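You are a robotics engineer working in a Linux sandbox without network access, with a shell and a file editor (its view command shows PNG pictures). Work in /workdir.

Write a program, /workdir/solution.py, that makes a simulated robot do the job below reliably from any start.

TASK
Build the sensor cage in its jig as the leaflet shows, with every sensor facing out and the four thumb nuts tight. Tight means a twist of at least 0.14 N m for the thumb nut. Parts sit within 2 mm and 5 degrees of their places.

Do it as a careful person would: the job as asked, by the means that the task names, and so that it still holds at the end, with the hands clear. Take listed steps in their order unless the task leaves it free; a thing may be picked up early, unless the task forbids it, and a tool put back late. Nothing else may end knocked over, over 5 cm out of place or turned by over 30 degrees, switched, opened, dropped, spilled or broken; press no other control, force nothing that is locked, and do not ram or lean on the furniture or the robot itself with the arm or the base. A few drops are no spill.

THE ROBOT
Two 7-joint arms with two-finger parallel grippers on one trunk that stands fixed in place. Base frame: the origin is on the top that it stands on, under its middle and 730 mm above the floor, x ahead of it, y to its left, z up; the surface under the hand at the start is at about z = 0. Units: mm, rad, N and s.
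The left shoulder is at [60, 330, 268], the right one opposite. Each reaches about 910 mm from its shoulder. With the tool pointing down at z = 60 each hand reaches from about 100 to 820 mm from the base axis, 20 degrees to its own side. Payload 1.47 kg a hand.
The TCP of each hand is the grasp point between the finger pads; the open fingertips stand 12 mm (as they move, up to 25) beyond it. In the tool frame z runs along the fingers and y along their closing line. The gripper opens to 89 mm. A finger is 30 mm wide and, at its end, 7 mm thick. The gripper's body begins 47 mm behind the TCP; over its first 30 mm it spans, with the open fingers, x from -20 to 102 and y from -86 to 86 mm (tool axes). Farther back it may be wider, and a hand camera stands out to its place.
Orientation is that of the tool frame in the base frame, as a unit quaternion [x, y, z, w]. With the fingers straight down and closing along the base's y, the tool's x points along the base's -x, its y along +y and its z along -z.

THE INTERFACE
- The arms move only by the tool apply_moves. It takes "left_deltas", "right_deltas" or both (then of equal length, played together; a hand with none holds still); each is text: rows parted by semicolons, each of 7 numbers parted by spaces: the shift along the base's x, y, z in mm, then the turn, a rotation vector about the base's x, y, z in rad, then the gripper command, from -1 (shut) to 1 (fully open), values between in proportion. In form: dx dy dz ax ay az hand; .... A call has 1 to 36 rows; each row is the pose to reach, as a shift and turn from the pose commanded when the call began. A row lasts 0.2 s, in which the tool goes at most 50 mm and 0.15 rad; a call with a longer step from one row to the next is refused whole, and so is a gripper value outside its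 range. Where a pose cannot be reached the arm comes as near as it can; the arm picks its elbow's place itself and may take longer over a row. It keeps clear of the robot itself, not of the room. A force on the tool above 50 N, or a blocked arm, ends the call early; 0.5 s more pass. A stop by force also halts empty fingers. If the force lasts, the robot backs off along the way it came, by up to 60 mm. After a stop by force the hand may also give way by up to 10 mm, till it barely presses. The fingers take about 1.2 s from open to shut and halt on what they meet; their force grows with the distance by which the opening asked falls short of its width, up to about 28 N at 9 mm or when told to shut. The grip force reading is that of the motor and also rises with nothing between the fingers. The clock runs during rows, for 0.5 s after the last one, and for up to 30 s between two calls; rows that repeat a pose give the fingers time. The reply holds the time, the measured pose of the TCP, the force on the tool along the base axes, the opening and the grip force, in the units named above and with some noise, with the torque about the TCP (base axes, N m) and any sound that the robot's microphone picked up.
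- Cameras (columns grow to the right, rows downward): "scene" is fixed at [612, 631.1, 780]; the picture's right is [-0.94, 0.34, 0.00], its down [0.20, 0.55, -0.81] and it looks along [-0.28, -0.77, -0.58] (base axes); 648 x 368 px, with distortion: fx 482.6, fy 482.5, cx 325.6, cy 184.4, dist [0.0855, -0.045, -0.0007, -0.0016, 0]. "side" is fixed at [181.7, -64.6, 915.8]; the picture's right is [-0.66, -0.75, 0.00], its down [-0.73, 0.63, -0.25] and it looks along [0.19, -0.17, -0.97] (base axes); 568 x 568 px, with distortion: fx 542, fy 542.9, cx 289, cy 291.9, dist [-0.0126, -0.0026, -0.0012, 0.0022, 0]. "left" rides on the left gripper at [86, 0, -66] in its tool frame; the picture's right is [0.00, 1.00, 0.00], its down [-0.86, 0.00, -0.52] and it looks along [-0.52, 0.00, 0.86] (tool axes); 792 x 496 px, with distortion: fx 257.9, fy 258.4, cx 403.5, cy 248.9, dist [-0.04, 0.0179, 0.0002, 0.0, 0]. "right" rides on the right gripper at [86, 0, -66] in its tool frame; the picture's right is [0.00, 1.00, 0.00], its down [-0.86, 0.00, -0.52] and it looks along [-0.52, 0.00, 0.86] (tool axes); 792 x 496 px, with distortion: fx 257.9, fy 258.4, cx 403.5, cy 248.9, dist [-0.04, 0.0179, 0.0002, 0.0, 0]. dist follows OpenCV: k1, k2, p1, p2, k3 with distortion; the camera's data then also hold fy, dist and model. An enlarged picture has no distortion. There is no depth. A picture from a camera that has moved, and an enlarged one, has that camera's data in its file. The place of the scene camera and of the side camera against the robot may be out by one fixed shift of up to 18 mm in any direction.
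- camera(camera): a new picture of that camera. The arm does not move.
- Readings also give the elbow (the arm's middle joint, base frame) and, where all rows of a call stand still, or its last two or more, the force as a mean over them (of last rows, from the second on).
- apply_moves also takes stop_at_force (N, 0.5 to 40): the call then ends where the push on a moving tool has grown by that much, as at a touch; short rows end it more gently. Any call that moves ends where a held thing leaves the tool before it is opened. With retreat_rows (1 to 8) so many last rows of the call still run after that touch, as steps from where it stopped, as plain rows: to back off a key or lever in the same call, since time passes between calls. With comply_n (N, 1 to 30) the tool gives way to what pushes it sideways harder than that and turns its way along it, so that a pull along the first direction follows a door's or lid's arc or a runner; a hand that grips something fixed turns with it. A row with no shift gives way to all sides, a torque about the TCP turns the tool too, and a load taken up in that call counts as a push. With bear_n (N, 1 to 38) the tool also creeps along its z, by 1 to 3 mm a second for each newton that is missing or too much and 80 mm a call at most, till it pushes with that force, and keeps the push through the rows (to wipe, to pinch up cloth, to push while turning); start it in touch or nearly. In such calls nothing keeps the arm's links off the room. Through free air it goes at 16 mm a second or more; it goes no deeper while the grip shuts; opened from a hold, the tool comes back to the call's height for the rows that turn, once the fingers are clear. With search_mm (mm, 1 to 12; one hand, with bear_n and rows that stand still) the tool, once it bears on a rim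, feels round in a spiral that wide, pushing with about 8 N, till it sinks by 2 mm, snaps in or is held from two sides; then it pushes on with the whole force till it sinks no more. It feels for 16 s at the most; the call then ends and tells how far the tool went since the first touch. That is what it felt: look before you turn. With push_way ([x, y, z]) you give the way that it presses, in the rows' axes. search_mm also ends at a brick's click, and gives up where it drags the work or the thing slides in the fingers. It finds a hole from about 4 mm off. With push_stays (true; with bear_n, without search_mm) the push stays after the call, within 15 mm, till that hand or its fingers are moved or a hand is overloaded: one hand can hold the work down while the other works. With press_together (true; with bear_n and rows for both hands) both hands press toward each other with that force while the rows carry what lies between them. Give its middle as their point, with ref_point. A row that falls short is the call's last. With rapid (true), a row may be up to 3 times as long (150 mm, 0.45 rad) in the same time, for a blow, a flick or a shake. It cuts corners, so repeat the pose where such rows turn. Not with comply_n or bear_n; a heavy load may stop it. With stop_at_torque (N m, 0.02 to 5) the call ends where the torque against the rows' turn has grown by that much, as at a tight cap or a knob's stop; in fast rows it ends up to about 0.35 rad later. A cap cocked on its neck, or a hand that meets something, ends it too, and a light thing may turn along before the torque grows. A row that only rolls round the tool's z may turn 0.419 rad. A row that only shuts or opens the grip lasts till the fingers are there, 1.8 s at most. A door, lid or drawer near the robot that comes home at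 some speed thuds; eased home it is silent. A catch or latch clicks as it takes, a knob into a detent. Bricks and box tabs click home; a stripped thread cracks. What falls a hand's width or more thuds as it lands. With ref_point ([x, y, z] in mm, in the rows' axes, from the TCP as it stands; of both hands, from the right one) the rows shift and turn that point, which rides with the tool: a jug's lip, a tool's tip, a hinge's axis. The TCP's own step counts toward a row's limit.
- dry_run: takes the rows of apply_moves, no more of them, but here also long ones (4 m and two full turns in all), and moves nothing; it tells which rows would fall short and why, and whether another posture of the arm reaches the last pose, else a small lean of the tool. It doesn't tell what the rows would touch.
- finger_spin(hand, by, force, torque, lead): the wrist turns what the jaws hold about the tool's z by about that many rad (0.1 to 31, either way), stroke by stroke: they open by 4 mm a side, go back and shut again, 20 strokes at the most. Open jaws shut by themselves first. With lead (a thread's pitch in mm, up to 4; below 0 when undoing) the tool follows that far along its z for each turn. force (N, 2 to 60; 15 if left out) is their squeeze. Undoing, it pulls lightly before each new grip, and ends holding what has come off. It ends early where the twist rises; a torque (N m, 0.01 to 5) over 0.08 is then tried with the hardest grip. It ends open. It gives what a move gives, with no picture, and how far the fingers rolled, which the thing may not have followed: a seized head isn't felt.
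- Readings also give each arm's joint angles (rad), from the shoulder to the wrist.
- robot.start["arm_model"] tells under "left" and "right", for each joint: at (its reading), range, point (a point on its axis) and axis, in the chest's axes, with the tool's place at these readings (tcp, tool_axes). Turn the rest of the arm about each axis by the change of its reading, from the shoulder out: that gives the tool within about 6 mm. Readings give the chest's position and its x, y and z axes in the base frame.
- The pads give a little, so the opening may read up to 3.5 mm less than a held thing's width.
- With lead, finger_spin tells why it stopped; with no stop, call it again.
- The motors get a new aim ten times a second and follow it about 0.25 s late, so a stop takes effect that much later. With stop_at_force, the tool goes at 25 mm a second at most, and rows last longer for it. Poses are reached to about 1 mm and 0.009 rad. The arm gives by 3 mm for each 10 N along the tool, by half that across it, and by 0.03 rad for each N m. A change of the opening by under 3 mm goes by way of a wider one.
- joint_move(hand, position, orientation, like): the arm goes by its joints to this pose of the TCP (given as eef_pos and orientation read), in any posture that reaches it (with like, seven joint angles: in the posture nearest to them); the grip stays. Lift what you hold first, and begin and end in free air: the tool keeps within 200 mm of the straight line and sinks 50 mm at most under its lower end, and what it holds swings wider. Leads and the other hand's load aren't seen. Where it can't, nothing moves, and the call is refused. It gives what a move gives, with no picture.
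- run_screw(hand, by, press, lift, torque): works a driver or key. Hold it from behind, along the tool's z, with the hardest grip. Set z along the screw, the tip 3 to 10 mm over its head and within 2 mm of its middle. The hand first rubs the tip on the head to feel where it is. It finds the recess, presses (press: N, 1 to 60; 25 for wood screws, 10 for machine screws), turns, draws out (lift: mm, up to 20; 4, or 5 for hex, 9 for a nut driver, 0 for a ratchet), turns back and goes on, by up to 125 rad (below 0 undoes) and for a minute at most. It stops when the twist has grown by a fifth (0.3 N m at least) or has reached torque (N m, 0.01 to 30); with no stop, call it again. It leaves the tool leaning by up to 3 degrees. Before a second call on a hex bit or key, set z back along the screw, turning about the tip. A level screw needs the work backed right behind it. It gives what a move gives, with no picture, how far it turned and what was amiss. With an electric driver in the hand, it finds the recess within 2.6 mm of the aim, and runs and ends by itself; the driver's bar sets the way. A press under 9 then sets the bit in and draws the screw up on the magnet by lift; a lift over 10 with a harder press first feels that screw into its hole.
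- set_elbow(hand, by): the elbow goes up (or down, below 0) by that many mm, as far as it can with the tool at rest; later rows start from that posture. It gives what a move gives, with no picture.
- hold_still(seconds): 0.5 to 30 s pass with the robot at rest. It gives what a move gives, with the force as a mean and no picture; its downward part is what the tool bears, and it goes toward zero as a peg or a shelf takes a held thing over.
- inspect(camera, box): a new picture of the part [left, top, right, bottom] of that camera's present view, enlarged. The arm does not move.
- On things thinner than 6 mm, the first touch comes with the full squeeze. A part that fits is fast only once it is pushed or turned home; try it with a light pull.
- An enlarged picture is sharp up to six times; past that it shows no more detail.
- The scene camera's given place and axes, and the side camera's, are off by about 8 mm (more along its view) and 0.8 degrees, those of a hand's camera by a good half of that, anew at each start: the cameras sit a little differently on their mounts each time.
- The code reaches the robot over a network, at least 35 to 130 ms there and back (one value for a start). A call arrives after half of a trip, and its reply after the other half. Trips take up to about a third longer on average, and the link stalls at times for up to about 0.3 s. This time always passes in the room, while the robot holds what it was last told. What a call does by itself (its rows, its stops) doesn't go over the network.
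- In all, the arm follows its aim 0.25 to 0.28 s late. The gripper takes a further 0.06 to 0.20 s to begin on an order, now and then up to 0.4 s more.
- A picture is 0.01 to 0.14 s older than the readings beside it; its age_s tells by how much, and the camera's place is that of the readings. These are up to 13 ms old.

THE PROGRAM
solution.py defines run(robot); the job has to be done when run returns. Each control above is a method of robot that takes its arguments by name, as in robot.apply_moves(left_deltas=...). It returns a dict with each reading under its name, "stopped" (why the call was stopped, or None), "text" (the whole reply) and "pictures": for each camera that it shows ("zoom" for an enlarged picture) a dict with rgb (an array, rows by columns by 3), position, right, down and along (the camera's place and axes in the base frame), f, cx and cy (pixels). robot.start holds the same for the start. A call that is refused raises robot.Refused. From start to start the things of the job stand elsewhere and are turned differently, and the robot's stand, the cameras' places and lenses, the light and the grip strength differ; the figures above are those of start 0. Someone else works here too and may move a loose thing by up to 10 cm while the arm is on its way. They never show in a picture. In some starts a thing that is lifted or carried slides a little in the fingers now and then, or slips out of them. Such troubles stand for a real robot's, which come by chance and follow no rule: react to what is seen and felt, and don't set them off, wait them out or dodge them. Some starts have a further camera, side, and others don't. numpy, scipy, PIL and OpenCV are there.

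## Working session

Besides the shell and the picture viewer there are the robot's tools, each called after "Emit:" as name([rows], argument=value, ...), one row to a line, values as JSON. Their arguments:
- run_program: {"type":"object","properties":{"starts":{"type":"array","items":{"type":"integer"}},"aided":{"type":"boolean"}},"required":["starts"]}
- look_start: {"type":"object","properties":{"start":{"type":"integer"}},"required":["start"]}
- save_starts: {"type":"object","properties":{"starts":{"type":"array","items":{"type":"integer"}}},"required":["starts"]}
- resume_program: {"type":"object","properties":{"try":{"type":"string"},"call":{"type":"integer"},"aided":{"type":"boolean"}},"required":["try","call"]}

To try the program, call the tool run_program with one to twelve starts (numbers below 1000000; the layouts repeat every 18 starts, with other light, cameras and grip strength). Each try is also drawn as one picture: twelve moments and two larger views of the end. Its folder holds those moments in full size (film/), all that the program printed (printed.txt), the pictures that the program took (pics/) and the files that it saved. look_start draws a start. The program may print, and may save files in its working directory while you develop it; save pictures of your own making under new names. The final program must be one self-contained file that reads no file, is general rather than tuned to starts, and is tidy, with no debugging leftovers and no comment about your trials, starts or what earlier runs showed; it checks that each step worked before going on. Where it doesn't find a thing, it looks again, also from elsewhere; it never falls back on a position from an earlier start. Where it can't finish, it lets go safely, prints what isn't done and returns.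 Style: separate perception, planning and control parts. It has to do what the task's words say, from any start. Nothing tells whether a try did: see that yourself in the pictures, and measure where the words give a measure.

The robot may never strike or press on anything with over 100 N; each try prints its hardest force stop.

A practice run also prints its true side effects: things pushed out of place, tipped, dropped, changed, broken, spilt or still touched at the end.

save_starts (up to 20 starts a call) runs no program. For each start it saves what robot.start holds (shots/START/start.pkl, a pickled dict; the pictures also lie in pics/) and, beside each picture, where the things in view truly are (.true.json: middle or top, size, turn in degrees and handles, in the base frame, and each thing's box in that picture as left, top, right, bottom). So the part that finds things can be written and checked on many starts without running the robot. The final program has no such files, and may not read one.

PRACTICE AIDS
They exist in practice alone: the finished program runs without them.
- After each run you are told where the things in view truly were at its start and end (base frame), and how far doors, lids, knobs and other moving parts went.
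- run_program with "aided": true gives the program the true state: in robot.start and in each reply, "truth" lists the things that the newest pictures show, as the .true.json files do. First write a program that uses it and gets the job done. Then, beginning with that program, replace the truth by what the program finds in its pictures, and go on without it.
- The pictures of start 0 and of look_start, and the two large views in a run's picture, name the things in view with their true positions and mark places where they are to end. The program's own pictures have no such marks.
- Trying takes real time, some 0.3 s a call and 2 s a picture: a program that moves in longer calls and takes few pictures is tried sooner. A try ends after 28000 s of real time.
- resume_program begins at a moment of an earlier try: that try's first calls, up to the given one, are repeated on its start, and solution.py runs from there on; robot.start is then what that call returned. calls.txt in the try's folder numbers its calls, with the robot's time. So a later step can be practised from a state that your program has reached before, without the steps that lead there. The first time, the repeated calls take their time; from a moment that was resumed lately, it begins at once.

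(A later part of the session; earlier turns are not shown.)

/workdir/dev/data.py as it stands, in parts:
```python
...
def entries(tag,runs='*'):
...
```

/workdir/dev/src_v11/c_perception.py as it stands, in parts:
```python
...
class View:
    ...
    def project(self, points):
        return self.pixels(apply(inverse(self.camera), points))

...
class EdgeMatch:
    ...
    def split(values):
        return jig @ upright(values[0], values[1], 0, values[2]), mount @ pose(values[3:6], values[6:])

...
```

```bash
cd /workdir/dev; for s in 201 206 209 204 208; do echo "## $s"; grep -n "is_guided\|AGAIN\|does not go in" ../runs/038_start$s/log.txt | sed -E 's/ +/ /g; s/deliver>insert>push_home>//; s/T \[[^]]*\]//; s/stopped early.*/STOP/' | cut -c1-130 | head -24; done
```

```text
## 201
418:299 572s apply is_guided {'stop_at_force': 3} [ 303.5 -149.6 110.8] F [ 1.4 0.1 -1.1]  w 78.8 27.6 el -291 
419:300 573s apply is_guided [ 307.2 -150. 110.3] F [-0.6 0.5 0.2]  w 78.8 27.2 el -290 
422: AGAIN [-0.2 -1.5 -0.4] sup 0.73
431:311 593s apply is_guided {'stop_at_force': 3} [ 302.6 -150.7 111.2] F [ 2.6 0.7 -0.6]  w 78.8 26.7 el -291 
432:312 594s apply is_guided [ 306.7 -150.2 110.7] F [-1.4 0.2 -0.5]  w 78.8 27.0 el -290 
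434: TROUBLE deliver>insert it does not go in
476:345 678s apply is_guided {'stop_at_force': 3} [ 304.5 -149.7 113.6] F [1. 0.9 0.2]  w 79.1 27.1 el -328 stopped in row 6 (righ
477:346 680s apply is_guided {'stop_at_force': 3} [ 307.8 -149.8 112.5] F [-1. -0.3 -0.7]  w 78.9 26.5 el -329 stopped in row 9 (r
478:347 681s apply is_guided [ 306. -150.5 113.5] F [ 1.7 -0.2 0.1]  w 78.9 27.0 el -329 
628:445 867s apply is_guided {'stop_at_force': 3} [ 335.6 -181.7 113.9] F [-0.3 1.6 0.7]  w 78.6 26.1 el -175 stopped in row 7 (ri
629:446 870s apply is_guided {'stop_at_force': 3} [ 335.6 -178.6 114.4] F [ 0.2 1. -0.2]  w 78.6 26.7 el -172 stopped in row 11 (r
630:447 871s apply is_guided [ 335.8 -179.8 115.3] F [-0.4 0.1 -0.9]  w 78.6 26.6 el -173 
## 206
407:288 557s apply is_guided {'stop_at_force': 3} [ 303.7 -349.7 110.7] F [ 2.2 -0.2 -1.1]  w 78.7 23.5 el -323 
408:289 558s apply is_guided [ 308.3 -350.1 110.4] F [-0.7 0.7 0.4]  w 78.7 23.0 el -323 
411: AGAIN [-0.2 -0.56 0.1 ] sup 0.75
418:298 574s apply is_guided {'stop_at_force': 3} [ 304. -350. 110.7] F [ 1.7 -1.3 -0.3]  w 78.7 22.9 el -326 
419:299 575s apply is_guided [ 308.1 -350.1 110.6] F [-0.9 0.4 -0.1]  w 78.7 22.9 el -325 
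421: TROUBLE deliver>insert it does not go in
462:331 655s apply is_guided {'stop_at_force': 3} [ 335.4 -382.8 110.5] F [ 0.9 2.2 -0.8]  w 78.6 24.1 el -335 
463:332 656s apply is_guided [ 335.8 -378.9 110.2] F [-0.7 -1.1 0.4]  w 78.6 23.4 el -332 
466: AGAIN [-0.09 -0.85 0.16] sup 0.63
473:341 672s apply is_guided {'stop_at_force': 3} [ 335.7 -383.1 110.8] F [ 0.5 1.7 -0.4]  w 78.6 23.8 el -331 
474:342 673s apply is_guided [ 336. -379. 110.5] F [0.1 0. 0.4]  w 78.6 23.4 el -332 
476: TROUBLE deliver>insert it does not go in
567:403 842s apply is_guided {'stop_at_force': 3} [ 301.9 -349.8 113.5] F [ 2.6 -1.2 0.8]  w 78.9 22.9 el -466 
568:404 843s apply is_guided [ 305.7 -349.4 113.7] F [ 0.4 -0.4 -0.2]  w 78.9 22.9 el -469 
571: AGAIN [-0.7 -1.17 0.62] sup 0.85
578:413 859s apply is_guided {'stop_at_force': 3} [ 303.5 -350. 114.1] F [2.1 0.7 0.6]  w 78.9 23.0 el -464 stopped in row 9 (righ
579:414 861s apply is_guided {'stop_at_force': 3} [ 307.9 -350.2 113.5] F [-0.2 0.2 -1. ]  w 78.9 22.7 el -468 stopped in row 11 (
580:415 862s apply is_guided [ 306.2 -349.5 113.4] F [ 0.1 0.1 -0.1]  w 78.9 22.4 el -470 
## 209
492:342 750s apply is_guided {'stop_at_force': 3} [ 286.1 -332.7 114. ] F [-0.5 2.5 -0.3]  w 78.9 26.5 el -263 
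493:343 752s apply is_guided [ 285.1 -329.4 114.7] F [-0.1 -0.4 0.1]  w 78.9 26.5 el -261 
496: AGAIN [ 0.19 -0.96 0.75] sup 0.74
503:352 770s apply is_guided {'stop_at_force': 3} [ 285.4 -333.1 114.3] F [ 0. 2.3 -0.1]  w 78.9 26.8 el -263 
504:353 771s apply is_guided [ 286.3 -329.2 113.8] F [ 0.2 -0.3 -0.6]  w 78.9 27.3 el -258 
506: TROUBLE deliver>insert it does not go in
547:385 855s apply is_guided {'stop_at_force': 3} [ 286.9 -268.7 113.6] F [-0.3 -1.5 -0.4]  w 79.3 27.4 el -376 stopped in row 5 (
548:386 857s apply is_guided {'stop_at_force': 3} [ 286. -271. 112.2] F [ 0.4 0.7 -1. ]  w 79.3 27.0 el -380 stopped in row 8 (rig
549:387 858s apply is_guided [ 286.4 -270.3 113.7] F [ 0.5 -0.6 0.9]  w 79.3 26.8 el -379 
650:453 1041s apply is_guided {'stop_at_force': 3} [ 254. -300.4 114.3] F [ 2.4 -0.2 -0.2]  w 79.0 27.2 el -325 
651:454 1042s apply is_guided [ 257.6 -300.5 113.5] F [-0.8 0.4 -0.7]  w 79.0 27.4 el -325 
654: AGAIN [ 1.19 -0.16 0.47] sup 0.77
661:463 1059s apply is_guided {'stop_at_force': 3} [ 253.1 -299.5 114.7] F [ 2.1 -0.8 0.6]  w 79.0 27.2 el -327 stopped in row 9 (
662:464 1062s apply is_guided {'stop_at_force': 3} [ 260.3 -299.5 113.7] F [-1. -0.6 0.6]  w 79.0 27.6 el -325 stopped in row 13 (
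663:465 1063s apply is_guided [ 258.1 -299.9 113.7] F [ 0.8 -0.7 0.3]  w 79.0 27.1 el -327 
934:633 1474s apply is_guided {'stop_at_force': 3} [ 285.8 -333. 118.2] F [-1. 2. 0.9]  w 78.9 27.5 el -356 
935:634 1476s apply is_guided [ 285.3 -329.6 118.1] F [ 0.6 -1.2 -0.6]  w 78.9 27.8 el -356 
938: AGAIN [ 0.14 -1.51 0.54] sup 0.69
947:645 1496s apply is_guided {'stop_at_force': 3} [ 285.9 -333.7 118.5] F [ 0.9 1.6 -0.3]  w 78.9 27.4 el -358 
948:646 1498s apply is_guided [ 286.6 -329.7 117.9] F [-0.6 -0.6 1.2]  w 78.9 27.2 el -353 
950: TROUBLE deliver>insert it does not go in
991:678 1582s apply is_guided {'stop_at_force': 3} [ 286.8 -331.5 113.9] F [0.4 0.8 0.2]  w 79.2 25.2 el -262 stopped in row 6 (ri
992:679 1584s apply is_guided {'stop_at_force': 3} [ 285.4 -327.9 113.6] F [ 0.1 -1.5 -0.9]  w 79.2 25.6 el -263 stopped in row 9 
993:680 1586s apply is_guided [ 285.9 -330.3 113.2] F [ 1.4 1.3 -1.5]  w 79.2 26.2 el -262 
## 204
432:313 589s apply is_guided {'stop_at_force': 3} [ 302.8 -150.3 113.7] F [ 2.1 0.7 -1.1]  w 78.6 27.3 el -296 
433:314 590s apply is_guided [ 307. -149.7 113.3] F [-0.7 0.1 0.6]  w 78.6 26.8 el -297 
437: AGAIN [-0.26 -1.14 -0.39] sup 0.60
444:324 607s apply is_guided {'stop_at_force': 3} [ 303.5 -149.4 113.4] F [ 1.9 0.5 -0.2]  w 78.6 26.4 el -295 
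445:325 608s apply is_guided [ 306.9 -150.2 113.4] F [-1.4 0.2 0.2]  w 78.6 26.7 el -297 
448: TROUBLE deliver>insert it does not go in
594:421 880s apply is_guided {'stop_at_force': 3} [ 335.1 -181.3 113.5] F [0.9 0.8 1.1]  w 79.2 27.3 el -189 stopped in row 6 (rig
595:422 882s apply is_guided {'stop_at_force': 3} [ 335.6 -178.2 113.4] F [-0.1 -1.1 -0.1]  w 79.2 27.1 el -184 stopped in row 7 (
596:423 883s apply is_guided [ 334.9 -179.4 113.4] F [ 0.9 0.2 -0.4]  w 79.2 26.4 el -186 
913:632 1430s apply is_guided {'stop_at_force': 3} [ 303.8 -149.5 113.1] F [1.5 0.6 0.4]  w 78.9 27.2 el -331 stopped in row 9 (ri
914:633 1432s apply is_guided {'stop_at_force': 3} [ 307.8 -150.1 111.8] F [-0.7 -0.3 -0.4]  w 78.9 27.1 el -330 stopped in row 10
915:634 1433s apply is_guided [ 306.5 -149.5 113.6] F [ 1.1 -0.2 -0.4]  w 78.9 26.8 el -328 
1102:760 1678s apply is_guided {'stop_at_force': 3} [ 335.5 -183.6 118. ] F [0. 1.2 0. ]  w 78.8 27.0 el -275 
1103:761 1679s apply is_guided [ 335.6 -179. 118.1] F [-0.2 -1.4 -0.3]  w 78.8 26.6 el -275 
1106: AGAIN [-0.3 0.71 -0.39] sup 0.65
1113:770 1695s apply is_guided {'stop_at_force': 3} [ 335.9 -182.4 118.6] F [-0.1 2.1 1.2]  w 78.8 27.1 el -273 
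1114:771 1696s apply is_guided [ 335.5 -178.9 118.1] F [-0.9 -1.4 0.3]  w 78.8 26.7 el -275 
1116: TROUBLE deliver>insert it does not go in
1157:803 1776s apply is_guided {'stop_at_force': 3} [ 336.1 -181.1 113.7] F [-0.2 1.2 1.2]  w 78.9 26.7 el -175 stopped in row 6 (
1158:804 1778s apply is_guided {'stop_at_force': 3} [ 335.7 -178.1 113.7] F [ 0. -1.1 -0.3]  w 78.9 26.2 el -173 stopped in row 8 
1159:805 1779s apply is_guided [ 335.8 -179.3 113.7] F [ 0.2 -0.6 0. ]  w 78.9 27.1 el -174 
1266:877 1942s apply is_guided {'stop_at_force': 3} [ 335.3 -181.6 114. ] F [-0.3 2.5 -0.3]  w 78.7 25.9 el -176 stopped in row 9 
1267:878 1944s apply is_guided {'stop_at_force': 3} [ 335.6 -178.1 113.6] F [-0.2 -1.1 0.8]  w 78.7 25.2 el -175 stopped in row 10
1268:879 1945s apply is_guided [ 335.3 -179.7 113.5] F [ 0.6 0.4 -0.6]  w 78.7 25.9 el -171 
## 208
536:361 777s apply is_guided {'stop_at_force': 3} [ 335.8 -380.2 113.7] F [0.6 1.5 0.1]  w 79.3 26.8 el -272 
537:362 778s apply is_guided [ 335.8 -377.6 113.4] F [-0.3 -2.5 0. ]  w 79.3 27.3 el -269 
540: AGAIN [-0.33 -0.46 -0.11] sup 0.62
559:383 821s apply is_guided {'stop_at_force': 3} [ 336.3 -382.2 114.5] F [-0.2 2.8 0.5]  w 79.2 27.3 el -274 
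560:384 822s apply is_guided [ 336.5 -378.8 114.2] F [-1.4 -2.1 -0.1]  w 79.2 27.4 el -271 
562: TROUBLE deliver>insert it does not go in
606:419 911s apply is_guided {'stop_at_force': 3} [ 336.3 -315.8 114.2] F [ 0.1 -2.2 0.1]  w 79.4 26.0 el -393 
607:420 912s apply is_guided [ 336.9 -319.6 114. ] F [0.2 0.5 0.5]  w 79.4 26.1 el -396 
610: AGAIN [ 0.4 -1.45 -0.34] sup 0.59
617:429 930s apply is_guided {'stop_at_force': 3} [ 336.8 -316.6 114. ] F [ 0.1 -1.9 0.2]  w 79.4 26.6 el -394 stopped in row 9 (r
618:430 934s apply is_guided {'stop_at_force': 3} [ 336.4 -321.9 114.1] F [ 0.1 0.8 -0.7]  w 79.4 26.1 el -397 stopped in row 13 (
619:431 935s apply is_guided [ 336.1 -320.8 114.2] F [-0.3 -0.8 1.1]  w 79.4 26.0 el -397 
720:497 1096s apply is_guided {'stop_at_force': 3} [ 304. -350.3 110. ] F [2.6 1.1 0.2]  w 78.8 26.4 el -343 
721:498 1097s apply is_guided [ 307.2 -349.6 110.3] F [-0.7 0. -0.8]  w 78.8 26.6 el -343 
724: AGAIN [-0.23 -1.11 -0.12] sup 0.76
731:507 1114s apply is_guided {'stop_at_force': 3} [ 303.2 -350.2 110.3] F [ 1.5 -1. 1. ]  w 78.8 26.7 el -340 
732:508 1115s apply is_guided [ 307.1 -349.8 109.8] F [-0.8 0.2 -0.3]  w 78.8 26.9 el -346 
734: TROUBLE deliver>insert it does not go in
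777:542 1204s apply is_guided {'stop_at_force': 3} [ 304.9 -349.2 113.8] F [0.8 0.3 0.5]  w 79.1 27.3 el -204 stopped in row 7 (ri
778:543 1207s apply is_guided {'stop_at_force': 3} [ 308. -350.4 113.4] F [-0.3 -0.6 -0.3]  w 79.1 27.3 el -207 stopped in row 10 
779:544 1208s apply is_guided [ 307. -349.8 113.4] F [-1.1 0.8 0. ]  w 79.1 26.4 el -208 
```

View /workdir/runs/038_start208/film.png

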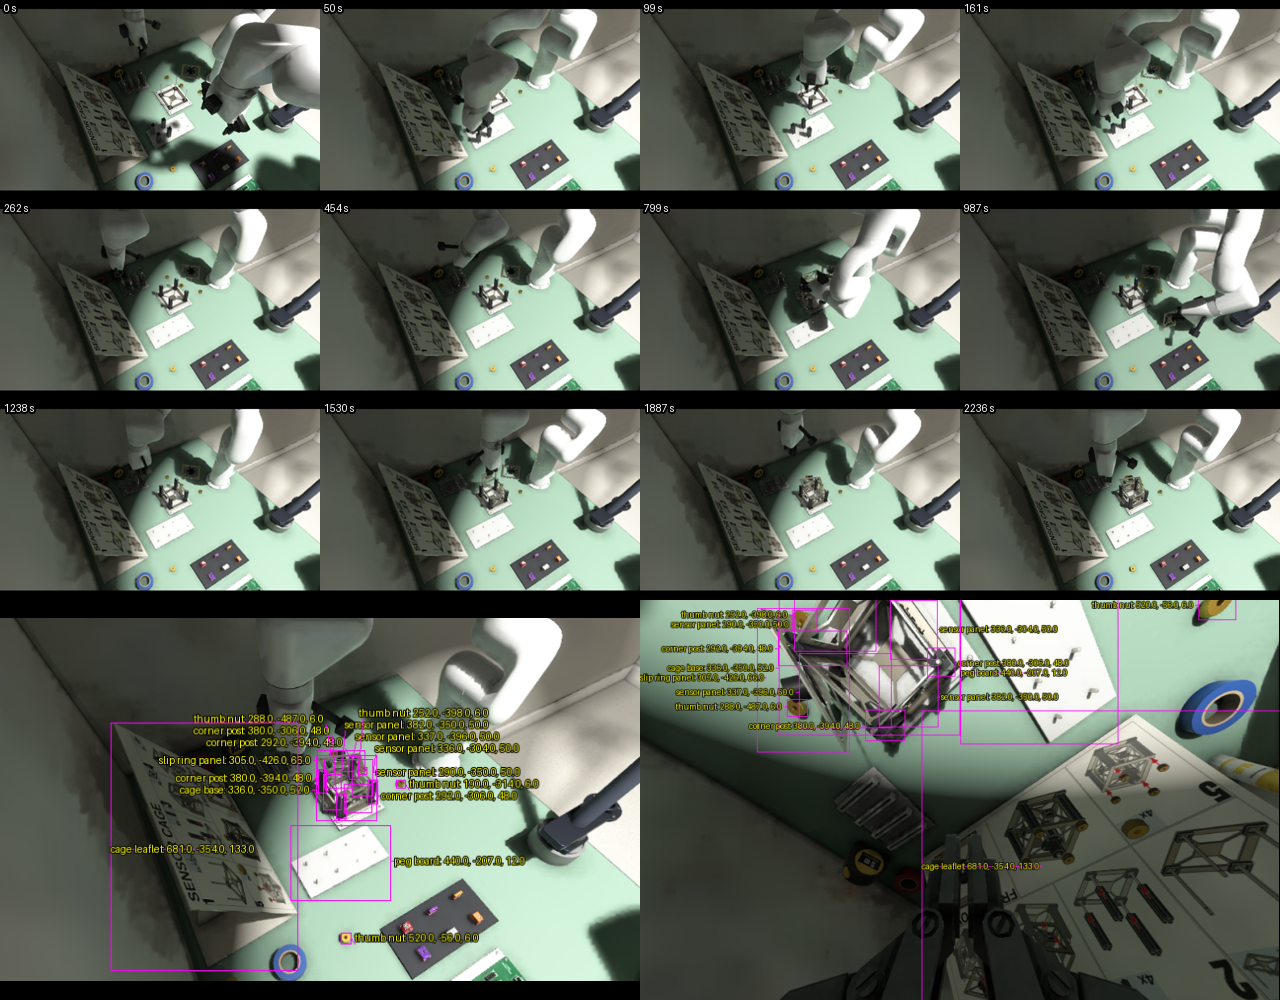

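```bash
cd /workdir/dev; cat src/c_perception.py
```

```text
# ======================================================================================
# Perception: pictures, and fitting shapes to the edges in them
# ======================================================================================

class View:
    """A picture from the hand camera. `mount` corrects the camera pose that came with it."""

    def __init__(self, picture, opening, mount):
        self.rgb = np.ascontiguousarray(picture['rgb'])
        self.size = np.array(self.rgb.shape[1::-1])
        self.focal = np.array([picture['f'], picture.get('fy', picture['f'])])
        self.centre = np.array([picture['cx'], picture['cy']])
        self.distortion = picture.get('dist')
        u, _, vt = np.linalg.svd(np.column_stack([picture[k] for k in ('right', 'down', 'along')]))
        self.given = pose(picture['position'])
        self.given[:3, :3] = u @ vt
        self.tool = self.given @ inverse(CAMERA_ON_TOOL)
        self.fingers = placed(finger_solids(opening), self.tool)
        self.mount = mount
        self.tones = cv2.GaussianBlur(np.sqrt(self.rgb.astype(np.float32) + 8), (0, 0), 0.7)

    @property
    def camera(self):
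        return self.given @ self.mount

    def pixels(self, points):
        """Where points given in the camera's frame appear."""
        xy = points[..., :2] / np.maximum(points[..., 2:], 1e-3)
        if self.distortion is not None:
            k1, k2, p1, p2, k3 = self.distortion
            x, y = xy[..., 0], xy[..., 1]
            r2 = np.minimum(x * x + y * y, 5.0)
            gain = 1 + r2 * (k1 + r2 * (k2 + r2 * k3))
            xy = np.stack([x * gain + 2 * p1 * x * y + p2 * (r2 + 2 * x * x),
                           y * gain + p1 * (r2 + 2 * y * y) + 2 * p2 * x * y], -1)
        return xy * self.focal.astype(xy.dtype) + self.centre.astype(xy.dtype)

    def project(self, points):
        return self.pixels(apply(inverse(self.camera), points))

    def open_to_view(self):
        """Mask of the pixels that the hand itself does not cover."""
        mask = np.ones(self.rgb.shape[:2], np.uint8)
        for solid in self.fingers + placed(palm_solids()[:1], self.tool):
            corners = self.project(solid.edges[:, 0])
            cv2.fillConvexPoly(mask, cv2.convexHull(np.clip(corners, -9e3, 9e3).astype(np.int32)), 0)
        return cv2.erode(mask, np.ones((15, 15), np.uint8))


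class Eye:
    """The camera on a hand."""

    def __init__(self, robot, hand):
        self.robot, self.hand, self.mount = robot, hand, np.eye(4)
        self.lens = View(robot.start['pictures'][hand.name], hand.opening, self.mount)

    def wide(self):
        picture = self.robot.camera(camera=self.hand.name)['pictures'][self.hand.name]
        return View(picture, self.hand.opening, self.mount)

    def close(self, points):
        """An enlarged picture that takes in these points."""
        pixels = self.lens.pixels(apply(inverse(self.hand.pose @ CAMERA_ON_TOOL @ self.mount), points))
        size = self.lens.size
        low, high = np.clip(pixels.min(0), 0, size), np.clip(pixels.max(0), 0, size)
        half = size * np.clip(((high - low) / size).max(), 1 / 5, 1) / 2
        middle = np.clip((low + high) / 2, half, size - half)
        frame = [int(v) for v in (*(middle - half), *(middle + half))]
        picture = self.robot.inspect(camera=self.hand.name, box=frame)['pictures']['zoom']
        return View(picture, self.hand.opening, self.mount)


def sample(image, pixels, border=cv2.BORDER_REPLICATE):
    pixels = pixels.astype(np.float32)
    return cv2.remap(image, pixels[..., 0], pixels[..., 1], cv2.INTER_LINEAR, borderMode=border)


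class EdgeMatch:
    """For each outline point of a shape, the best edge in a view within `reach` mm."""

    def __init__(self, view, shape, at, camera, reach, scenery):
        seen, across, sign = shape.outline(at, camera[:3, 3], [*view.fingers, *scenery])
        in_camera = inverse(camera) @ at
        points = apply(in_camera, shape.points[seen])
        pixels = view.pixels(points)
        inside = (points[:, 2] > 10) & (pixels > 4).all(1) & (pixels < view.size - 5).all(1)
        seen, across, sign, pixels = seen[inside], across[inside], sign[inside], pixels[inside]
        self.view, self.points = view, shape.points[seen]

        def shift(way):
            return (view.pixels(apply(in_camera, self.points + 0.1 * way)) - pixels) * 10

        along = unit(shift(shape.tangents[seen]))
        normals = np.c_[-along[:, 1], along[:, 0]]
        per_mm = (shift(across) * normals).sum(1)
        self.normals, self.per_mm = normals * np.sign(per_mm)[:, None], np.abs(per_mm) + 1e-6
        self.found, self.weights = pixels, np.zeros(len(seen))
        if len(seen):
            self._scan(along, sign, np.maximum(reach * self.per_mm, 2.0)[:, None])

    def _scan(self, along, sign, span):
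        count = int(min(span.max(), 90)) + 2
        steps = np.arange(-count, count + 1)
        lines = self.found[:, None] + steps[:, None] * self.normals[:, None]
        profile = sum(sample(self.view.tones, lines + k * along[:, None]) for k in (-2, 0, 2)) / 3
        slope = (profile[:, 2:] - profile[:, :-2]) / 2
        slope = np.where(sign[:, None] != 0, sign[:, None] * slope.mean(2), np.sqrt((slope ** 2).mean(2)))
        steps, middle = steps[2:-2], slope[:, 1:-1]
        peaks = (middle >= slope[:, :-2]) & (middle > slope[:, 2:]) & (np.abs(steps) <= span)
        merit = np.where(peaks, middle, 0) * np.exp(-0.7 * (steps / span) ** 2)
        row, best = np.arange(len(merit)), merit.argmax(1)
        a, b, c = (slope[row, best + k] for k in range(3))
        offsets = steps[best] + np.clip(0.5 * (a - c) / np.minimum(a - 2 * b + c, -1e-6), -0.5, 0.5)
        self.found = self.found + offsets[:, None] * self.normals
        self.weights = np.where(merit[row, best] > 0, np.clip((b - 0.06) / 0.25, 0, 1), 0)

    def misfit(self, at, camera):
        """Distances in mm between the outline and the edges found."""
        pixels = self.view.pixels(apply(inverse(camera) @ at, self.points))
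        return ((pixels - self.found) * self.normals).sum(1) / self.per_mm


def adjust(views, shape, poses, spread, reaches, scenery=()):
    """Finds the values for which the shape lies on its edges.

    poses(values, view) gives the poses of the shape and of the camera. The values start at
    zero, and `spread` tells how far each is expected to be off. Gives them, and the share
    of the outline that lies on an edge in the end.
    """
    spread = np.asarray(spread, float)
    values, free = np.zeros(len(spread)), np.flatnonzero(spread)
    support = 0.0
    for reach in reaches:
        matches = [EdgeMatch(view, shape, *poses(values, view), reach, scenery) for view in views]

        def misfit(trial):
            return np.concatenate([match.misfit(*poses(trial, match.view)) for match in matches])

        strength = np.concatenate([match.weights for match in matches])
        if len(strength) < 12:
            return values, 0.0
        errors = misfit(values)
        jacobian = np.column_stack([misfit(values + 1e-3 * np.diag(spread)[k]) - errors for k in free]) * 1e3
        scale, step = max(reach / 3, 0.1), np.zeros(len(free))
        for _ in range(8):
            weights = strength / (1 + ((errors + jacobian @ step) / scale) ** 2) ** 2 / (0.3 + 2 * scale) ** 2
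            step = -np.linalg.solve(jacobian.T @ (jacobian * weights[:, None]) + np.eye(len(free)),
                                    jacobian.T @ (weights * errors) + values[free] / spread[free])
        values[free] += step * spread[free]
        tolerance = np.maximum(0.3, 0.8 / np.concatenate([match.per_mm for match in matches]))
        support = float(np.mean((strength > 0.1) & (np.abs(errors + jacobian @ step) < tolerance)))
    return values, support


def fit(views, shape, guess, spread, reaches, scenery=(), frame=None):
    """(support, pose) of a part near `guess`; the support is the share of its outline that bears it out.

    `spread` is for shifts along and turns about the axes of `frame`, or else the part's own.
    """
    frame = guess @ pose(shape.middle) if frame is None else frame

    def moved(values):
        return frame @ pose(values[:3], values[3:]) @ inverse(frame) @ guess

    values, support = adjust(views, shape, lambda values, view: (moved(values), view.camera),
                             spread, reaches, scenery)
    return support, moved(values)


def scan(views, shape, guess, slack, scenery=(), frame=None):
    """(score, pose) of the outline that meets the most contrast, within `slack` of the guess.

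    Poses are tried at random, at first all over and then ever closer round the best ones.
    """
    frame = guess @ pose(shape.middle) if frame is None else frame
    in_frame = inverse(frame) @ guess
    points = apply(in_frame, shape.points)
    lever = np.r_[np.ones(3), np.sqrt((np.cross(np.eye(3)[:, None], points) ** 2).sum(2).mean(1))]
    outlines = []
    for view in views:
        seen, across, sign = shape.outline(guess, view.camera[:3, 3], [*view.fingers, *scenery])
        pixels = view.project(apply(frame, points[seen]))
        inside = np.flatnonzero(((pixels > 0) & (pixels < view.size)).all(1))
        chosen = inside[::len(inside) * len(views) // 300 + 1]
        if len(chosen):
            ways = np.stack([across[chosen], shape.tangents[seen[chosen]]]) @ in_frame[:3, :3].T
            outlines.append((view, inverse(view.camera) @ frame, points[seen[chosen]], ways, sign[chosen]))

    def evidence(trials, step):
        total, count = np.zeros(len(trials)), 20
        turned = Rotation.from_rotvec(trials[:, 3:]).as_matrix()
        for view, in_camera, outline, ways, sign in outlines:
            probes = (outline + np.multiply.outer((-step, step), ways)).reshape(-1, 3).astype(np.float32)
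            local = probes @ (in_camera[:3, :3] @ turned).astype(np.float32).transpose(0, 2, 1)
            local += apply(in_camera, trials[:, None, :3])
            before, after = np.split(sample(view.tones, view.pixels(local)), 2, axis=1)
            over, along = np.split(after - before, 2, axis=1)
            third = np.full(3, 1 / 3, np.float32)
            over = np.where(sign != 0, sign * (over @ third), np.abs(over) @ third)
            total += (np.clip(over, -1, 1) - np.clip(np.abs(along) @ third, 0, 1)).sum(1)
            count += len(outline)
        return total / count

    random, slack = np.random.default_rng(0), np.asarray(slack, float)
    trials = random.uniform(-1, 1, (int(min(3000, 60 + 2 * np.prod(1 + slack * lever / 1.6))), 6)) * slack
    for step, keep in ((1.6, 40), (1.4, 30), (1.2, 20), (1.0, 12), (0.8, 8), (0.7, 6)):
        best = trials[np.argsort(-evidence(trials, step))[:keep]]
        scatter = random.normal(size=(8 * len(best), 6)) * np.minimum(slack / 2, (step - 0.4) / lever)
        trials = np.vstack([best, np.repeat(best, 8, 0) + scatter])
    scores = evidence(trials, step)
    values = trials[scores.argmax()]
    return float(scores.max()), frame @ pose(values[:3], values[3:]) @ in_frame


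def calibrate(views, jig, mount, reaches, sightings=()):
    """Refines the pose of the jig and the camera's mount together.

    Sightings, the jig as each view alone shows it, first bring both roughly into line.
    """
    spread = np.array([6, 6, 0.03] + [5] * 3 + [0.01] * 3)

    def split(values):
        return jig @ upright(values[0], values[1], 0, values[2]), mount @ pose(values[3:6], values[6:])

    def poses(values, view):
        new_jig, new_mount = split(values)
        return new_jig, view.given @ new_mount

    def disagreement(values):
        sockets = np.c_[rectangle(BOLT_AT, BOLT_AT), np.full(4, SOCKET_FLOOR + 2.5)]
        errors = [values / spread]
        for view, sighting in zip(views, sightings):
            at, camera = poses(values, view)
            errors += list(view.pixels(apply(inverse(camera) @ at, sockets)) - view.project(apply(sighting, sockets)))
        return np.concatenate(errors)

    if sightings:
        jig, mount = split(least_squares(disagreement, np.zeros(9), x_scale=spread, loss='soft_l1').x)
    values, support = adjust(views, JIG, poses, spread, reaches)
    return *split(values), support
```

```bash
cd /workdir/dev; cat src/d_search.py; cat data.py; cat lib.py | head -40
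```

```text
# ======================================================================================
# Perception: searching the bench
# ======================================================================================

class TopView:
    """Views redrawn on level planes over a piece of the bench; rows run along y."""

    def __init__(self, views, low, high, cell):
        self.views, self.low, self.cell = views, np.array(low, float), cell
        self.x, self.y = np.meshgrid(np.arange(low[0], high[0], cell), np.arange(low[1], high[1], cell))
        self.masks = [view.open_to_view().astype(np.float32) for view in views]

    def layers(self, height, feature):
        """Per view: feature(picture redrawn at that height), and how much it counts there."""
        points = np.dstack([self.x, self.y, np.full(self.x.shape, height)])
        for view, mask in zip(self.views, self.masks):
            local = apply(inverse(view.camera), points)
            pixels = view.pixels(local)
            steepness = (view.camera[2, 3] - height) / np.linalg.norm(local, axis=2)
            weight = sample(mask, pixels, cv2.BORDER_CONSTANT) * (local[..., 2] > 20) * steepness ** 2
            weight = cv2.erode(weight.astype(np.float32), np.ones((5, 5), np.uint8))
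            yield feature(sample(view.rgb, pixels).astype(np.float32)), weight

    def mean(self, height, feature):
        total, count = 0.0, 0.05
        for values, weight in self.layers(height, feature):
            total, count = total + values * weight, count + weight
        return total / count

    def stencil(self, polygons, yaw, radius):
        """A kernel that averages over polygons (even-odd rule) turned by yaw."""
        half, fine = math.ceil(radius / self.cell), 4
        image = np.zeros(((2 * half + 1) * fine,) * 2, np.uint8)
        turn = upright(0, 0, 0, yaw)[:2, :2]
        cv2.fillPoly(image, [np.round(((np.asarray(p) @ turn.T / self.cell + half + 0.5) * fine - 0.5) * 16)
                             .astype(np.int32) for p in polygons], 1, shift=4)
        kernel = cv2.resize(image.astype(np.float32), (2 * half + 1,) * 2, interpolation=cv2.INTER_AREA)
        return kernel / kernel.sum()

    def average(self, image, polygons, yaw=0.0):
        radius = max(np.linalg.norm(polygon, axis=1).max() for polygon in polygons)
        return cv2.filter2D(image, -1, self.stencil(polygons, yaw, radius))

    def value_at(self, image, point):
        return sample(image, (point[None, None, :2] - self.low) / self.cell, cv2.BORDER_CONSTANT).item()

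    def shifted(self, image, offset):
        """The image as found `offset` mm away from each cell."""
        move = np.c_[np.eye(2), -np.asarray(offset[:2]) / self.cell]
        return cv2.warpAffine(image, move, image.shape[::-1])

    def along_edges(self, field, segments, yaw):
        """How well a field of edge directions follows line segments turned by yaw, -1 to 1."""
        segments = np.asarray(segments, float) @ upright(0, 0, 0, yaw)[:2, :2].T / self.cell
        half = math.ceil(np.abs(segments).max()) + 3
        kernel, total = np.zeros((2 * half + 1,) * 2, np.complex64), 0
        for start, end in segments:
            way = complex(*(end - start))
            count = math.ceil(abs(way) * 3)
            cells = np.round(np.linspace(start, end, count) + half).astype(int)
            np.add.at(kernel, (cells[:, 1], cells[:, 0]), -(way / abs(way)) ** 2)
            total += count
        parts = [cv2.filter2D(np.ascontiguousarray(part(field)), -1, np.ascontiguousarray(part(kernel)))
                 for part in (np.real, np.imag)]
        return sum(parts) / total

    def peaks(self, score_at, yaws, count, apart):
        """The best (score, x, y, yaw) of score_at(yaw), at least `apart` mm from each other."""
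        best, best_yaw = np.full(self.x.shape, -np.inf), np.zeros(self.x.shape)
        for yaw in yaws:
            score = score_at(yaw)
            best_yaw[score > best] = yaw
            best = np.maximum(best, score)
        found = []
        for _ in range(count):
            at = np.unravel_index(best.argmax(), best.shape)
            found.append((float(best[at]), self.x[at], self.y[at], best_yaw[at]))
            best[np.hypot(self.x - self.x[at], self.y - self.y[at]) < apart] = -np.inf
        return found


def rectangle(half_x, half_y):
    return np.array([(-half_x, -half_y), (half_x, -half_y), (half_x, half_y), (-half_x, half_y)])


def sides_of(polygon):
    return [(polygon[k - 1], polygon[k]) for k in range(len(polygon))]


def brightness(rgb):
    return np.log(rgb.mean(2) + 10)


def yellowness(rgb):
    r, g, b = rgb.transpose(2, 0, 1)
    return np.clip((np.minimum(r, 1.3 * g) - b - 2 * np.maximum(0, g - r)) / (np.maximum(r, g) + 15), 0, 0.5) * 2


def hue(rgb):
    logs = np.log(cv2.blur(rgb, (3, 3)) + 8)
    return logs - logs.mean(2, keepdims=True)


def edge_field(rgb):
    """Edge directions as complex numbers of doubled angle, their strength levelled off."""
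    image = cv2.GaussianBlur(np.log(rgb + 15), (0, 0), 0.6)
    slope = cv2.Sobel(image, -1, 1, 0, scale=1 / 8) + 1j * cv2.Sobel(image, -1, 0, 1, scale=1 / 8)
    field = (slope ** 2).mean(2)
    return (field / (np.abs(field) + 0.03 ** 2)).astype(np.complex64)


def turns(period, step):
    return np.arange(0, period - 1e-6, math.radians(step))


def free_spots(top, jig, shoulder):
    """(cost, point) of a few places on the bare bench that are roomy and easy to work at."""
    layers = list(top.layers(0, hue))
    round_jig = np.abs(np.hypot(top.x - jig[0, 3], top.y - jig[1, 3]) - 160) < 50
    colour = np.median(np.vstack([hues[round_jig & (weight > 0.2)] for hues, weight in layers]), 0)
    bare = [(np.linalg.norm(hues - colour, axis=2) < 0.45 * np.linalg.norm(colour)) & (weight > 0.05)
            for hues, weight in layers]
    room = ndimage.distance_transform_edt(np.sum(bare, 0) > 1) * top.cell
    reach, out = (np.hypot(top.x - x, top.y - y) for x, y in (shoulder[:2], jig[:2, 3]))
    score = np.minimum(room, 60) - np.clip(250 - reach, 0, None) / 2 - np.abs(out - 150) / 6
    return [((60 - value) / 20, (x, y, 0)) for value, x, y, _ in top.peaks(lambda yaw: score, [0], 3, 60)]


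def search_jig(top):
    """Four dark square frames on a light ground."""
    image = top.mean(SOCKET_FLOOR + 2.5, lambda rgb: brightness(rgb) - cv2.blur(brightness(rgb), (31, 31)))

    def score_at(yaw):
        frame = top.average(image, [rectangle(11, 11), rectangle(7.5, 7.5)], yaw)
        inside = top.average(image, [rectangle(6, 6)], yaw)
        around = top.average(image, [rectangle(17, 17), rectangle(13, 13)], yaw)
        socket = np.minimum(inside + 0.1, around) - frame
        corners = apply(upright(0, 0, 0, yaw), np.c_[rectangle(BOLT_AT, BOLT_AT), np.zeros(4)])
        return np.min([top.shifted(socket, corner) for corner in corners], 0)

    return top.peaks(score_at, turns(QUARTER, 3), 2, 30)


def sight_jig(views, around, radius):
    """(view, pose of the jig) for the views that agree on where it is, the clearest first."""
    found = [(*peak, view) for view in views
             for peak in search_jig(TopView([view], around[:2] - radius, around[:2] + radius, 1.5)) if peak[0] > 0.1]
    groups = [[peak for peak in found if math.hypot(peak[1] - x, peak[2] - y) < 25] for _, x, y, _, _ in found]
    group = max(groups, key=lambda group: sum(peak[0] for peak in group), default=[])
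    group.sort(key=first, reverse=True)
    return [(view, upright(x, y, 0, wrap(yaw, QUARTER))) for _, x, y, yaw, view in group]


def search_posts(top, count):
    """Slim things that each view shows darker than what lies to both sides, at every height."""
    cells = np.dstack([top.x - top.low[0], top.y - top.low[1]]) / top.cell
    scores = []
    for height in np.linspace(BOARD_TOP + 8, BOARD_TOP + POST_HEIGHT - 6, 4):
        total, weights = 0.0, 0.05
        for view, (image, weight) in zip(top.views, top.layers(height, lambda rgb: cv2.blur(brightness(rgb), (3, 3)))):
            across = unit(np.dstack([view.camera[1, 3] - top.y, top.x - view.camera[0, 3]])) / top.cell
            a, b, c, d = (sample(image, cells + k * across) for k in (-14, -5, 5, 14))
            ridge = np.clip((np.minimum(a, d) - np.maximum(b, c)) / 0.6, 0, 1)
            dark = np.clip((cv2.blur(image, (41, 41)) - np.maximum(b, c)) / 0.6, 0, 1)
            total, weights = total + weight * (0.7 * ridge + 0.3 * dark), weights + weight
        scores.append(total / weights)
    score = (np.min(scores, 0) + np.mean(scores, 0)) / 2
    return top.peaks(lambda yaw: score, [0], count, 30)


def search_lying_posts(top, height, count):
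    """Bars along their x axis that have straight sides and are darker than what lies round them."""
    image, field = top.mean(height, brightness), top.mean(height, edge_field)
    long, wide = POST_HEIGHT / 2, POST_WIDTH / 2

    def score_at(yaw):
        halves = [top.average(image, [rectangle(long / 2, wide - 2) + (x, 0)], yaw) for x in (-long / 2, long / 2)]
        sides = [top.average(image, [rectangle(long, 2) + (0, y)], yaw) for y in (-wide - 4, wide + 4)]
        ends = [top.average(image, [rectangle(3, wide) + (x, 0)], yaw) for x in (-long - 7, long + 7)]
        around = np.array([np.min(sides, 0), np.mean(sides, 0), np.mean(ends, 0)])
        contrast = np.clip(around - np.max(halves, 0), -0.3, 0.4).mean(0)
        return np.clip(contrast * 2.5, 0, 1) * top.along_edges(field, sides_of(rectangle(long, wide)), yaw)

    return top.peaks(score_at, turns(math.pi, 5), count, 12)


def search_flat_panels(top, height, count):
    """A frame with a cross in it."""
    field = top.mean(height, edge_field)
    outer, inner = rectangle(PANEL_WIDTH / 2, PANEL_HEIGHT / 2), rectangle(31.3, 27.5)
    sides = sides_of(outer) + sides_of(inner)
    cross = [np.array(side) * mirror for mirror in itertools.product((-1, 1), repeat=2)
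             for side in ([(14.7, 8.5), (31.3, 24.6)], [(11.5, 12), (27, 27.5)])]

    def score_at(yaw):
        scores = [top.along_edges(field, lines, yaw) for lines in (sides[::2], sides[1::2], cross)]
        return (np.min(scores, 0) + np.mean(scores, 0)) / 2

    return top.peaks(score_at, turns(math.pi, 4), count, 15)


def search_lid(top, count):
    """A square frame around a dark disc."""
    field = top.mean(LID_THICKNESS, edge_field)
    image = top.mean(4, lambda rgb: brightness(rgb) - cv2.blur(brightness(rgb), (61, 61)))
    hub = top.average(image, [circle(36), circle(27)]) - top.average(image, [circle(20), circle(8)])
    lines = sides_of(rectangle(LID_WIDTH / 2, LID_WIDTH / 2)) + sides_of(rectangle(41, 41)) + sides_of(circle(22))
    return top.peaks(lambda yaw: top.along_edges(field, lines, yaw) * np.clip(hub * 2, 0, 1),
                     turns(QUARTER, 2), count, 40)


def search_rack(top, count):
    """A plate, and over it the upper edges of panels that run along its x axis."""
    low, high = top.mean(RACK_FLOOR - 2, edge_field), top.mean(RACK_FLOOR + PANEL_HEIGHT, edge_field)
    plate = sides_of(rectangle(52, 70))
    tops = [((-38, y), (38, y)) for y in RACK_SLOTS]
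    return top.peaks(lambda yaw: (top.along_edges(low, plate, yaw) + top.along_edges(high, tops, yaw)) / 2,
                     turns(math.pi, 2), count, 40)


def yellow_spots(top, height):
    yellow = top.mean(height, yellowness)
    return np.clip(top.average(yellow, [circle(9), circle(3)]) - top.average(yellow, [circle(20), circle(14)]), 0, 1)


def search_nuts(top, count):
    """Round yellow things, on the bench or on a board."""
    scores = []
    for foot in (0, BOARD_TOP):
        rim = top.along_edges(top.mean(foot + NUT_HEIGHT, edge_field), sides_of(circle(NUT_WIDTH / 2)), 0)
        scores.append(np.sqrt(yellow_spots(top, foot + NUT_HEIGHT * 0.7)) * rim)
    score = np.max(scores, 0)
    return top.peaks(lambda yaw: score, [0], count, 15)


from lib import *
KINDS={k.name:k for k in (Post(),Panel(),Lid(),Nut())}
def entries(tag,runs='*'):
    for f in sorted(glob.glob(f'/workdir/runs/{runs}/data.pkl')):
        run=f.split('/')[-2]; P=runviews(run)
        for d in pickle.load(open(f,'rb')):
            if d['tag']==tag:
                d['run']=run; d['K']=KINDS[d['kind']]
                d['V']=lambda d=d,P=P:[View(loadpic(P[n]),o,d['mount']) for n,o in d['views']]
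                if 'scenery' in d: d['scenery']=[Solid(*s) for s in d['scenery']]
                yield d
import glob, json, sys, time, pickle
_src=''.join(open(f).read() for f in sorted(glob.glob('/workdir/dev/src/[a-z]_*.py')))
exec(compile(_src,'src','exec'))
sys.path.insert(0,'/workdir/dev')
from truth import truth
from vis import loadpic, sheet
np.set_printoptions(precision=2,suppress=True,linewidth=170)
JIGS={s:(336,-150) for s in range(18)}
JIGS.update({0:(336,-250),8:(336,-350),10:(336,-350),11:(286,-300),12:(286,-300),13:(236,-350),17:(336,-250)})
def overlay(view,shape,T,reach=1,scenery=(),scale=1,gain=1):
    im=cv2.resize(np.clip(view.rgb[:,:,::-1]*float(gain),0,255).astype(np.uint8),None,fx=scale,fy=scale,interpolation=cv2.INTER_CUBIC)
    m=EdgeMatch(view,shape,T,view.camera,reach,scenery)
    uv=view.project(apply(T,m.points)); e=np.abs(m.misfit(T,view.camera))
    for a,w,k in zip(uv,m.weights,e):
        cv2.circle(im,tuple(np.round((a+.5)*scale-.5).astype(int)),1,(0,255,0) if w>.1 and k<.3 else (0,0,255),-1)
    return im
def runviews(run):
    """log number -> picture path"""
    R=f'/workdir/runs/{run}/'
    ns=[int(l.split()[0]) for l in open(R+'log.txt') if len(l.split())>1 and l.split()[1] in('inspect','camera')]
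    fs=sorted((f for f in glob.glob(R+'pics/*.png') if not f.split('/')[-1].startswith('000')),key=lambda f:int(f.split('/')[-1].split('_')[0]))
    if len(ns)!=len(fs): print('mismatch',len(ns),len(fs))
    return dict(zip(ns[::-1],fs[::-1]))
```

```bash
cd /workdir/runs; for f in 0[23]*/log.txt; do case $f in 035*|036*|037*) continue;; esac; grep -B1 "TROUBLE.*slipped out" $f | grep -v "^--" | paste - - | sed -E 's/ +/ /g' | python3 -c "
import sys,re
for l in sys.stdin:
    w=l.split(); m=re.search(r'\[([^\]]*)\]',l); print('$f'[:12], w[2], w[3], m[1] if m else '')
"; done | awk '{print $2,$3}' | sort | uniq -c | sort -rn
```

```text
      8 apply pick>rise
      8 apply pick
      4 joint deliver>travel
      1 joint deliver>deliver>travel
      1 apply deliver>deliver>insert>push_home
      1 apply deliver>deliver>insert>enter
```

```bash
cd /workdir/dev; cat > t50.py <<'EOF'
from data import *
rows=[]
for run,name,at in (('038_start206','slip ring panel',(324,-376,103)),('038_start208','slip ring panel',(305,-426,66)),('038_start211','sensor panel',(241,-353,94))):
    ds=[d for d in entries('hunt',run) if d['kind']==name]
    print(run,[(d['n'],d['place'].round()[:2].tolist()) for d in ds][:9])
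    d=ds[0] if 'slip' in name else ds[-1]
    V=d['V'](); row=[]
    for v in V[:6]:
        c=v.project(np.array(at,float)); im=cv2.getRectSubPix(v.rgb[:,:,::-1].copy(),(200,200),tuple(map(float,c)))
        row.append(cv2.resize((255*(im/255)**.6).astype(np.uint8),(260,260),interpolation=cv2.INTER_CUBIC))
    while len(row)<6: row.append(row[0]*0)
    rows.append(np.hstack(row))
cv2.imwrite('v.png',np.vstack(rows))
EOF
python t50.py
```

```text
038_start206 [(572, [321.0, -375.0]), (590, [166.0, -468.0]), (608, [344.0, -425.0]), (626, [166.0, -468.0]), (640, [336.0, -350.0]), (654, [506.0, -352.0]), (668, [391.0, -189.0]), (682, [200.0, -249.0]), (696, [322.0, -328.0])]
038_start208 [(734, [315.0, -376.0]), (752, [146.0, -462.0]), (770, [146.0, -462.0]), (784, [336.0, -350.0]), (802, [277.0, 15.0]), (816, [506.0, -349.0]), (834, [65.0, -41.0]), (848, [389.0, -188.0]), (862, [199.0, -250.0])]
038_start211 [(214, [384.0, -477.0]), (240, [380.0, -480.0]), (350, [242.0, -362.0]), (368, [333.0, -472.0]), (386, [333.0, -472.0]), (404, [340.0, -462.0]), (422, [372.0, -467.0]), (436, [236.0, -350.0]), (454, [394.0, -460.0])]
```

View /workdir/dev/v.png

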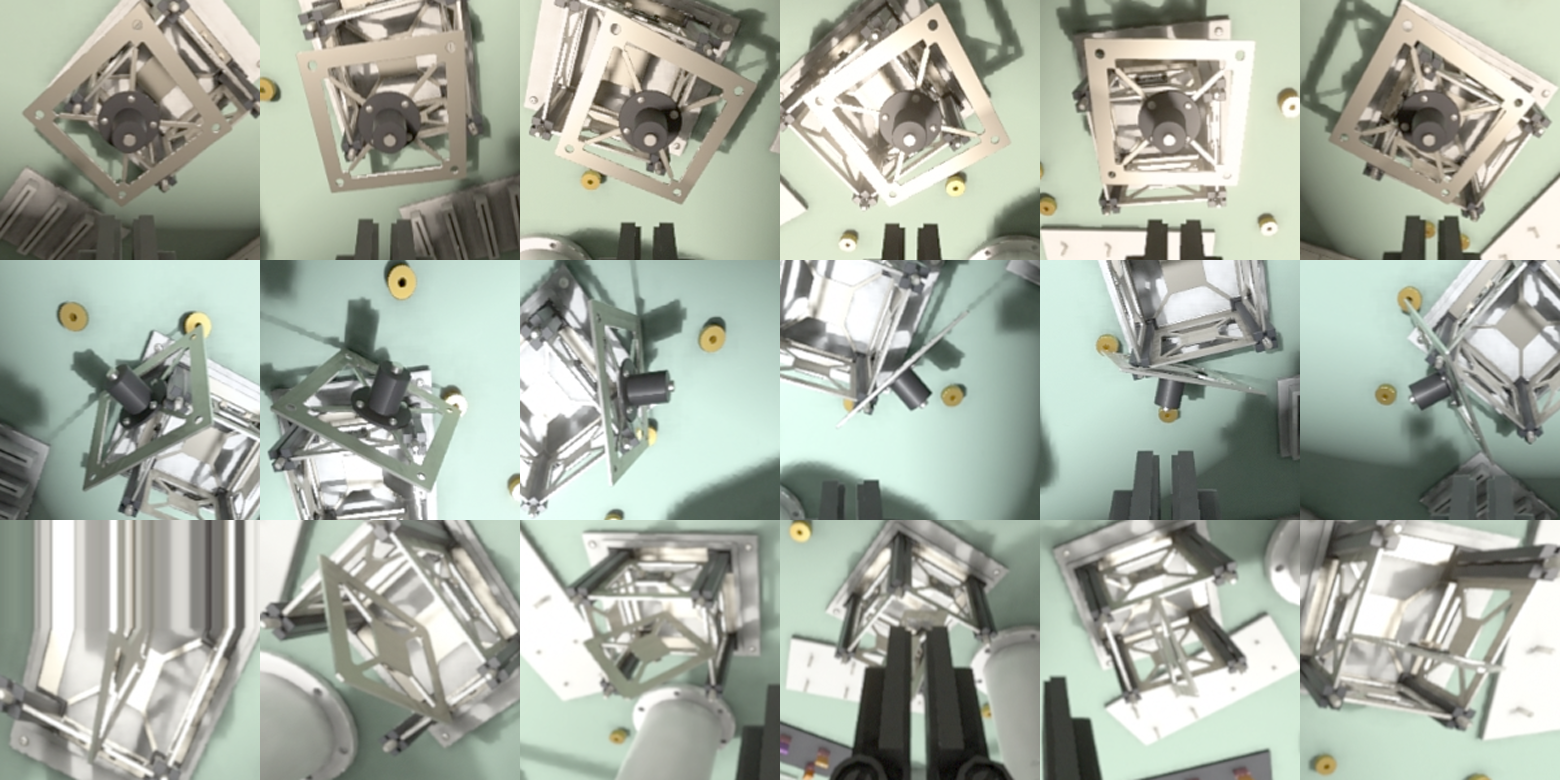

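```bash
cd /workdir/dev; sed -n 1,110p src/a_geometry.py
```

```text
"""Builds the sensor cage in its jig: posts, sensor panels, slip ring panel, thumb nuts.

Lengths are in mm, angles in rad, forces in N; poses are 4 x 4 matrices in the base frame.
"""
import contextlib
import functools
import itertools
import math
from typing import NamedTuple

import cv2
import numpy as np
from scipy import ndimage
from scipy.optimize import least_squares
from scipy.spatial.transform import Rotation

QUARTER = math.pi / 2
X, Y, Z = np.eye(3)


class Trouble(Exception):
    """A step did not work out."""


# ======================================================================================
# Geometry
# ======================================================================================

def pose(position=(0, 0, 0), rotvec=(0, 0, 0)):
    T = np.eye(4)
    T[:3, :3] = cv2.Rodrigues(np.array(rotvec, float))[0]
    T[:3, 3] = position
    return T


def upright(x, y, z=0.0, yaw=0.0):
    return pose((x, y, z), (0, 0, yaw))


def turn_about(point, rotvec):
    T = pose(rotvec=rotvec)
    T[:3, 3] = point - T[:3, :3] @ point
    return T


def inverse(T):
    Q = np.eye(4)
    Q[:3, :3] = T[:3, :3].T
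    Q[:3, 3] = -T[:3, :3].T @ T[:3, 3]
    return Q


def apply(T, points):
    return np.asarray(points, float) @ T[:3, :3].T + T[:3, 3]


def raised(T, height):
    return pose((0, 0, height)) @ T


def rotvec_of(R):
    return Rotation.from_matrix(R[:3, :3]).as_rotvec()


def aligning(a, b):
    """The least turn that takes the direction a to the direction b, as a rotation vector."""
    axis = np.cross(a, b)
    return unit(axis) * math.atan2(np.linalg.norm(axis), np.dot(a, b))


def tilt_of(T):
    return math.acos(min(1.0, abs(T[2, 2])))


def wrap(angle, period=2 * math.pi):
    return (angle + period / 2) % period - period / 2


def unit(v):
    return v / (np.linalg.norm(v, axis=-1, keepdims=True) + 1e-12)


def first(items):
    return items[0]


def gap(A, B):
    """Distance between two poses as seen from above."""
    return float(np.linalg.norm(A[:2, 3] - B[:2, 3]))


# How a solid looks. OPEN is the background, FACE a flat end that catches the light in its own way,
# HIDES a thing that only covers others.
OPEN, DARK, LIGHT, FACE, HIDES = range(5)


class Solid:
    """A convex body spanned by two rings of corners."""

    def __init__(self, lower, upper, tone=LIGHT):
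        lower, upper = np.asarray(lower, float), np.asarray(upper, float)
        self.lower, self.upper, self.tone = lower, upper, tone
        lower_next, upper_next = np.roll(lower, -1, 0), np.roll(upper, -1, 0)
        pairs = ((lower, lower_next), (upper, upper_next), (lower, upper))
        self.edges = np.concatenate([np.stack(pair, 1) for pair in pairs])
        self.centre = (lower.mean(0) + upper.mean(0)) / 2
        self.radius = np.linalg.norm(np.vstack([lower, upper]) - self.centre, axis=1).max()
        normals = unit(np.vstack([np.cross(upper_next - lower, lower_next - upper),
                                  np.cross(lower, lower_next).sum(0),
                                  np.cross(upper, upper_next).sum(0)]))
```

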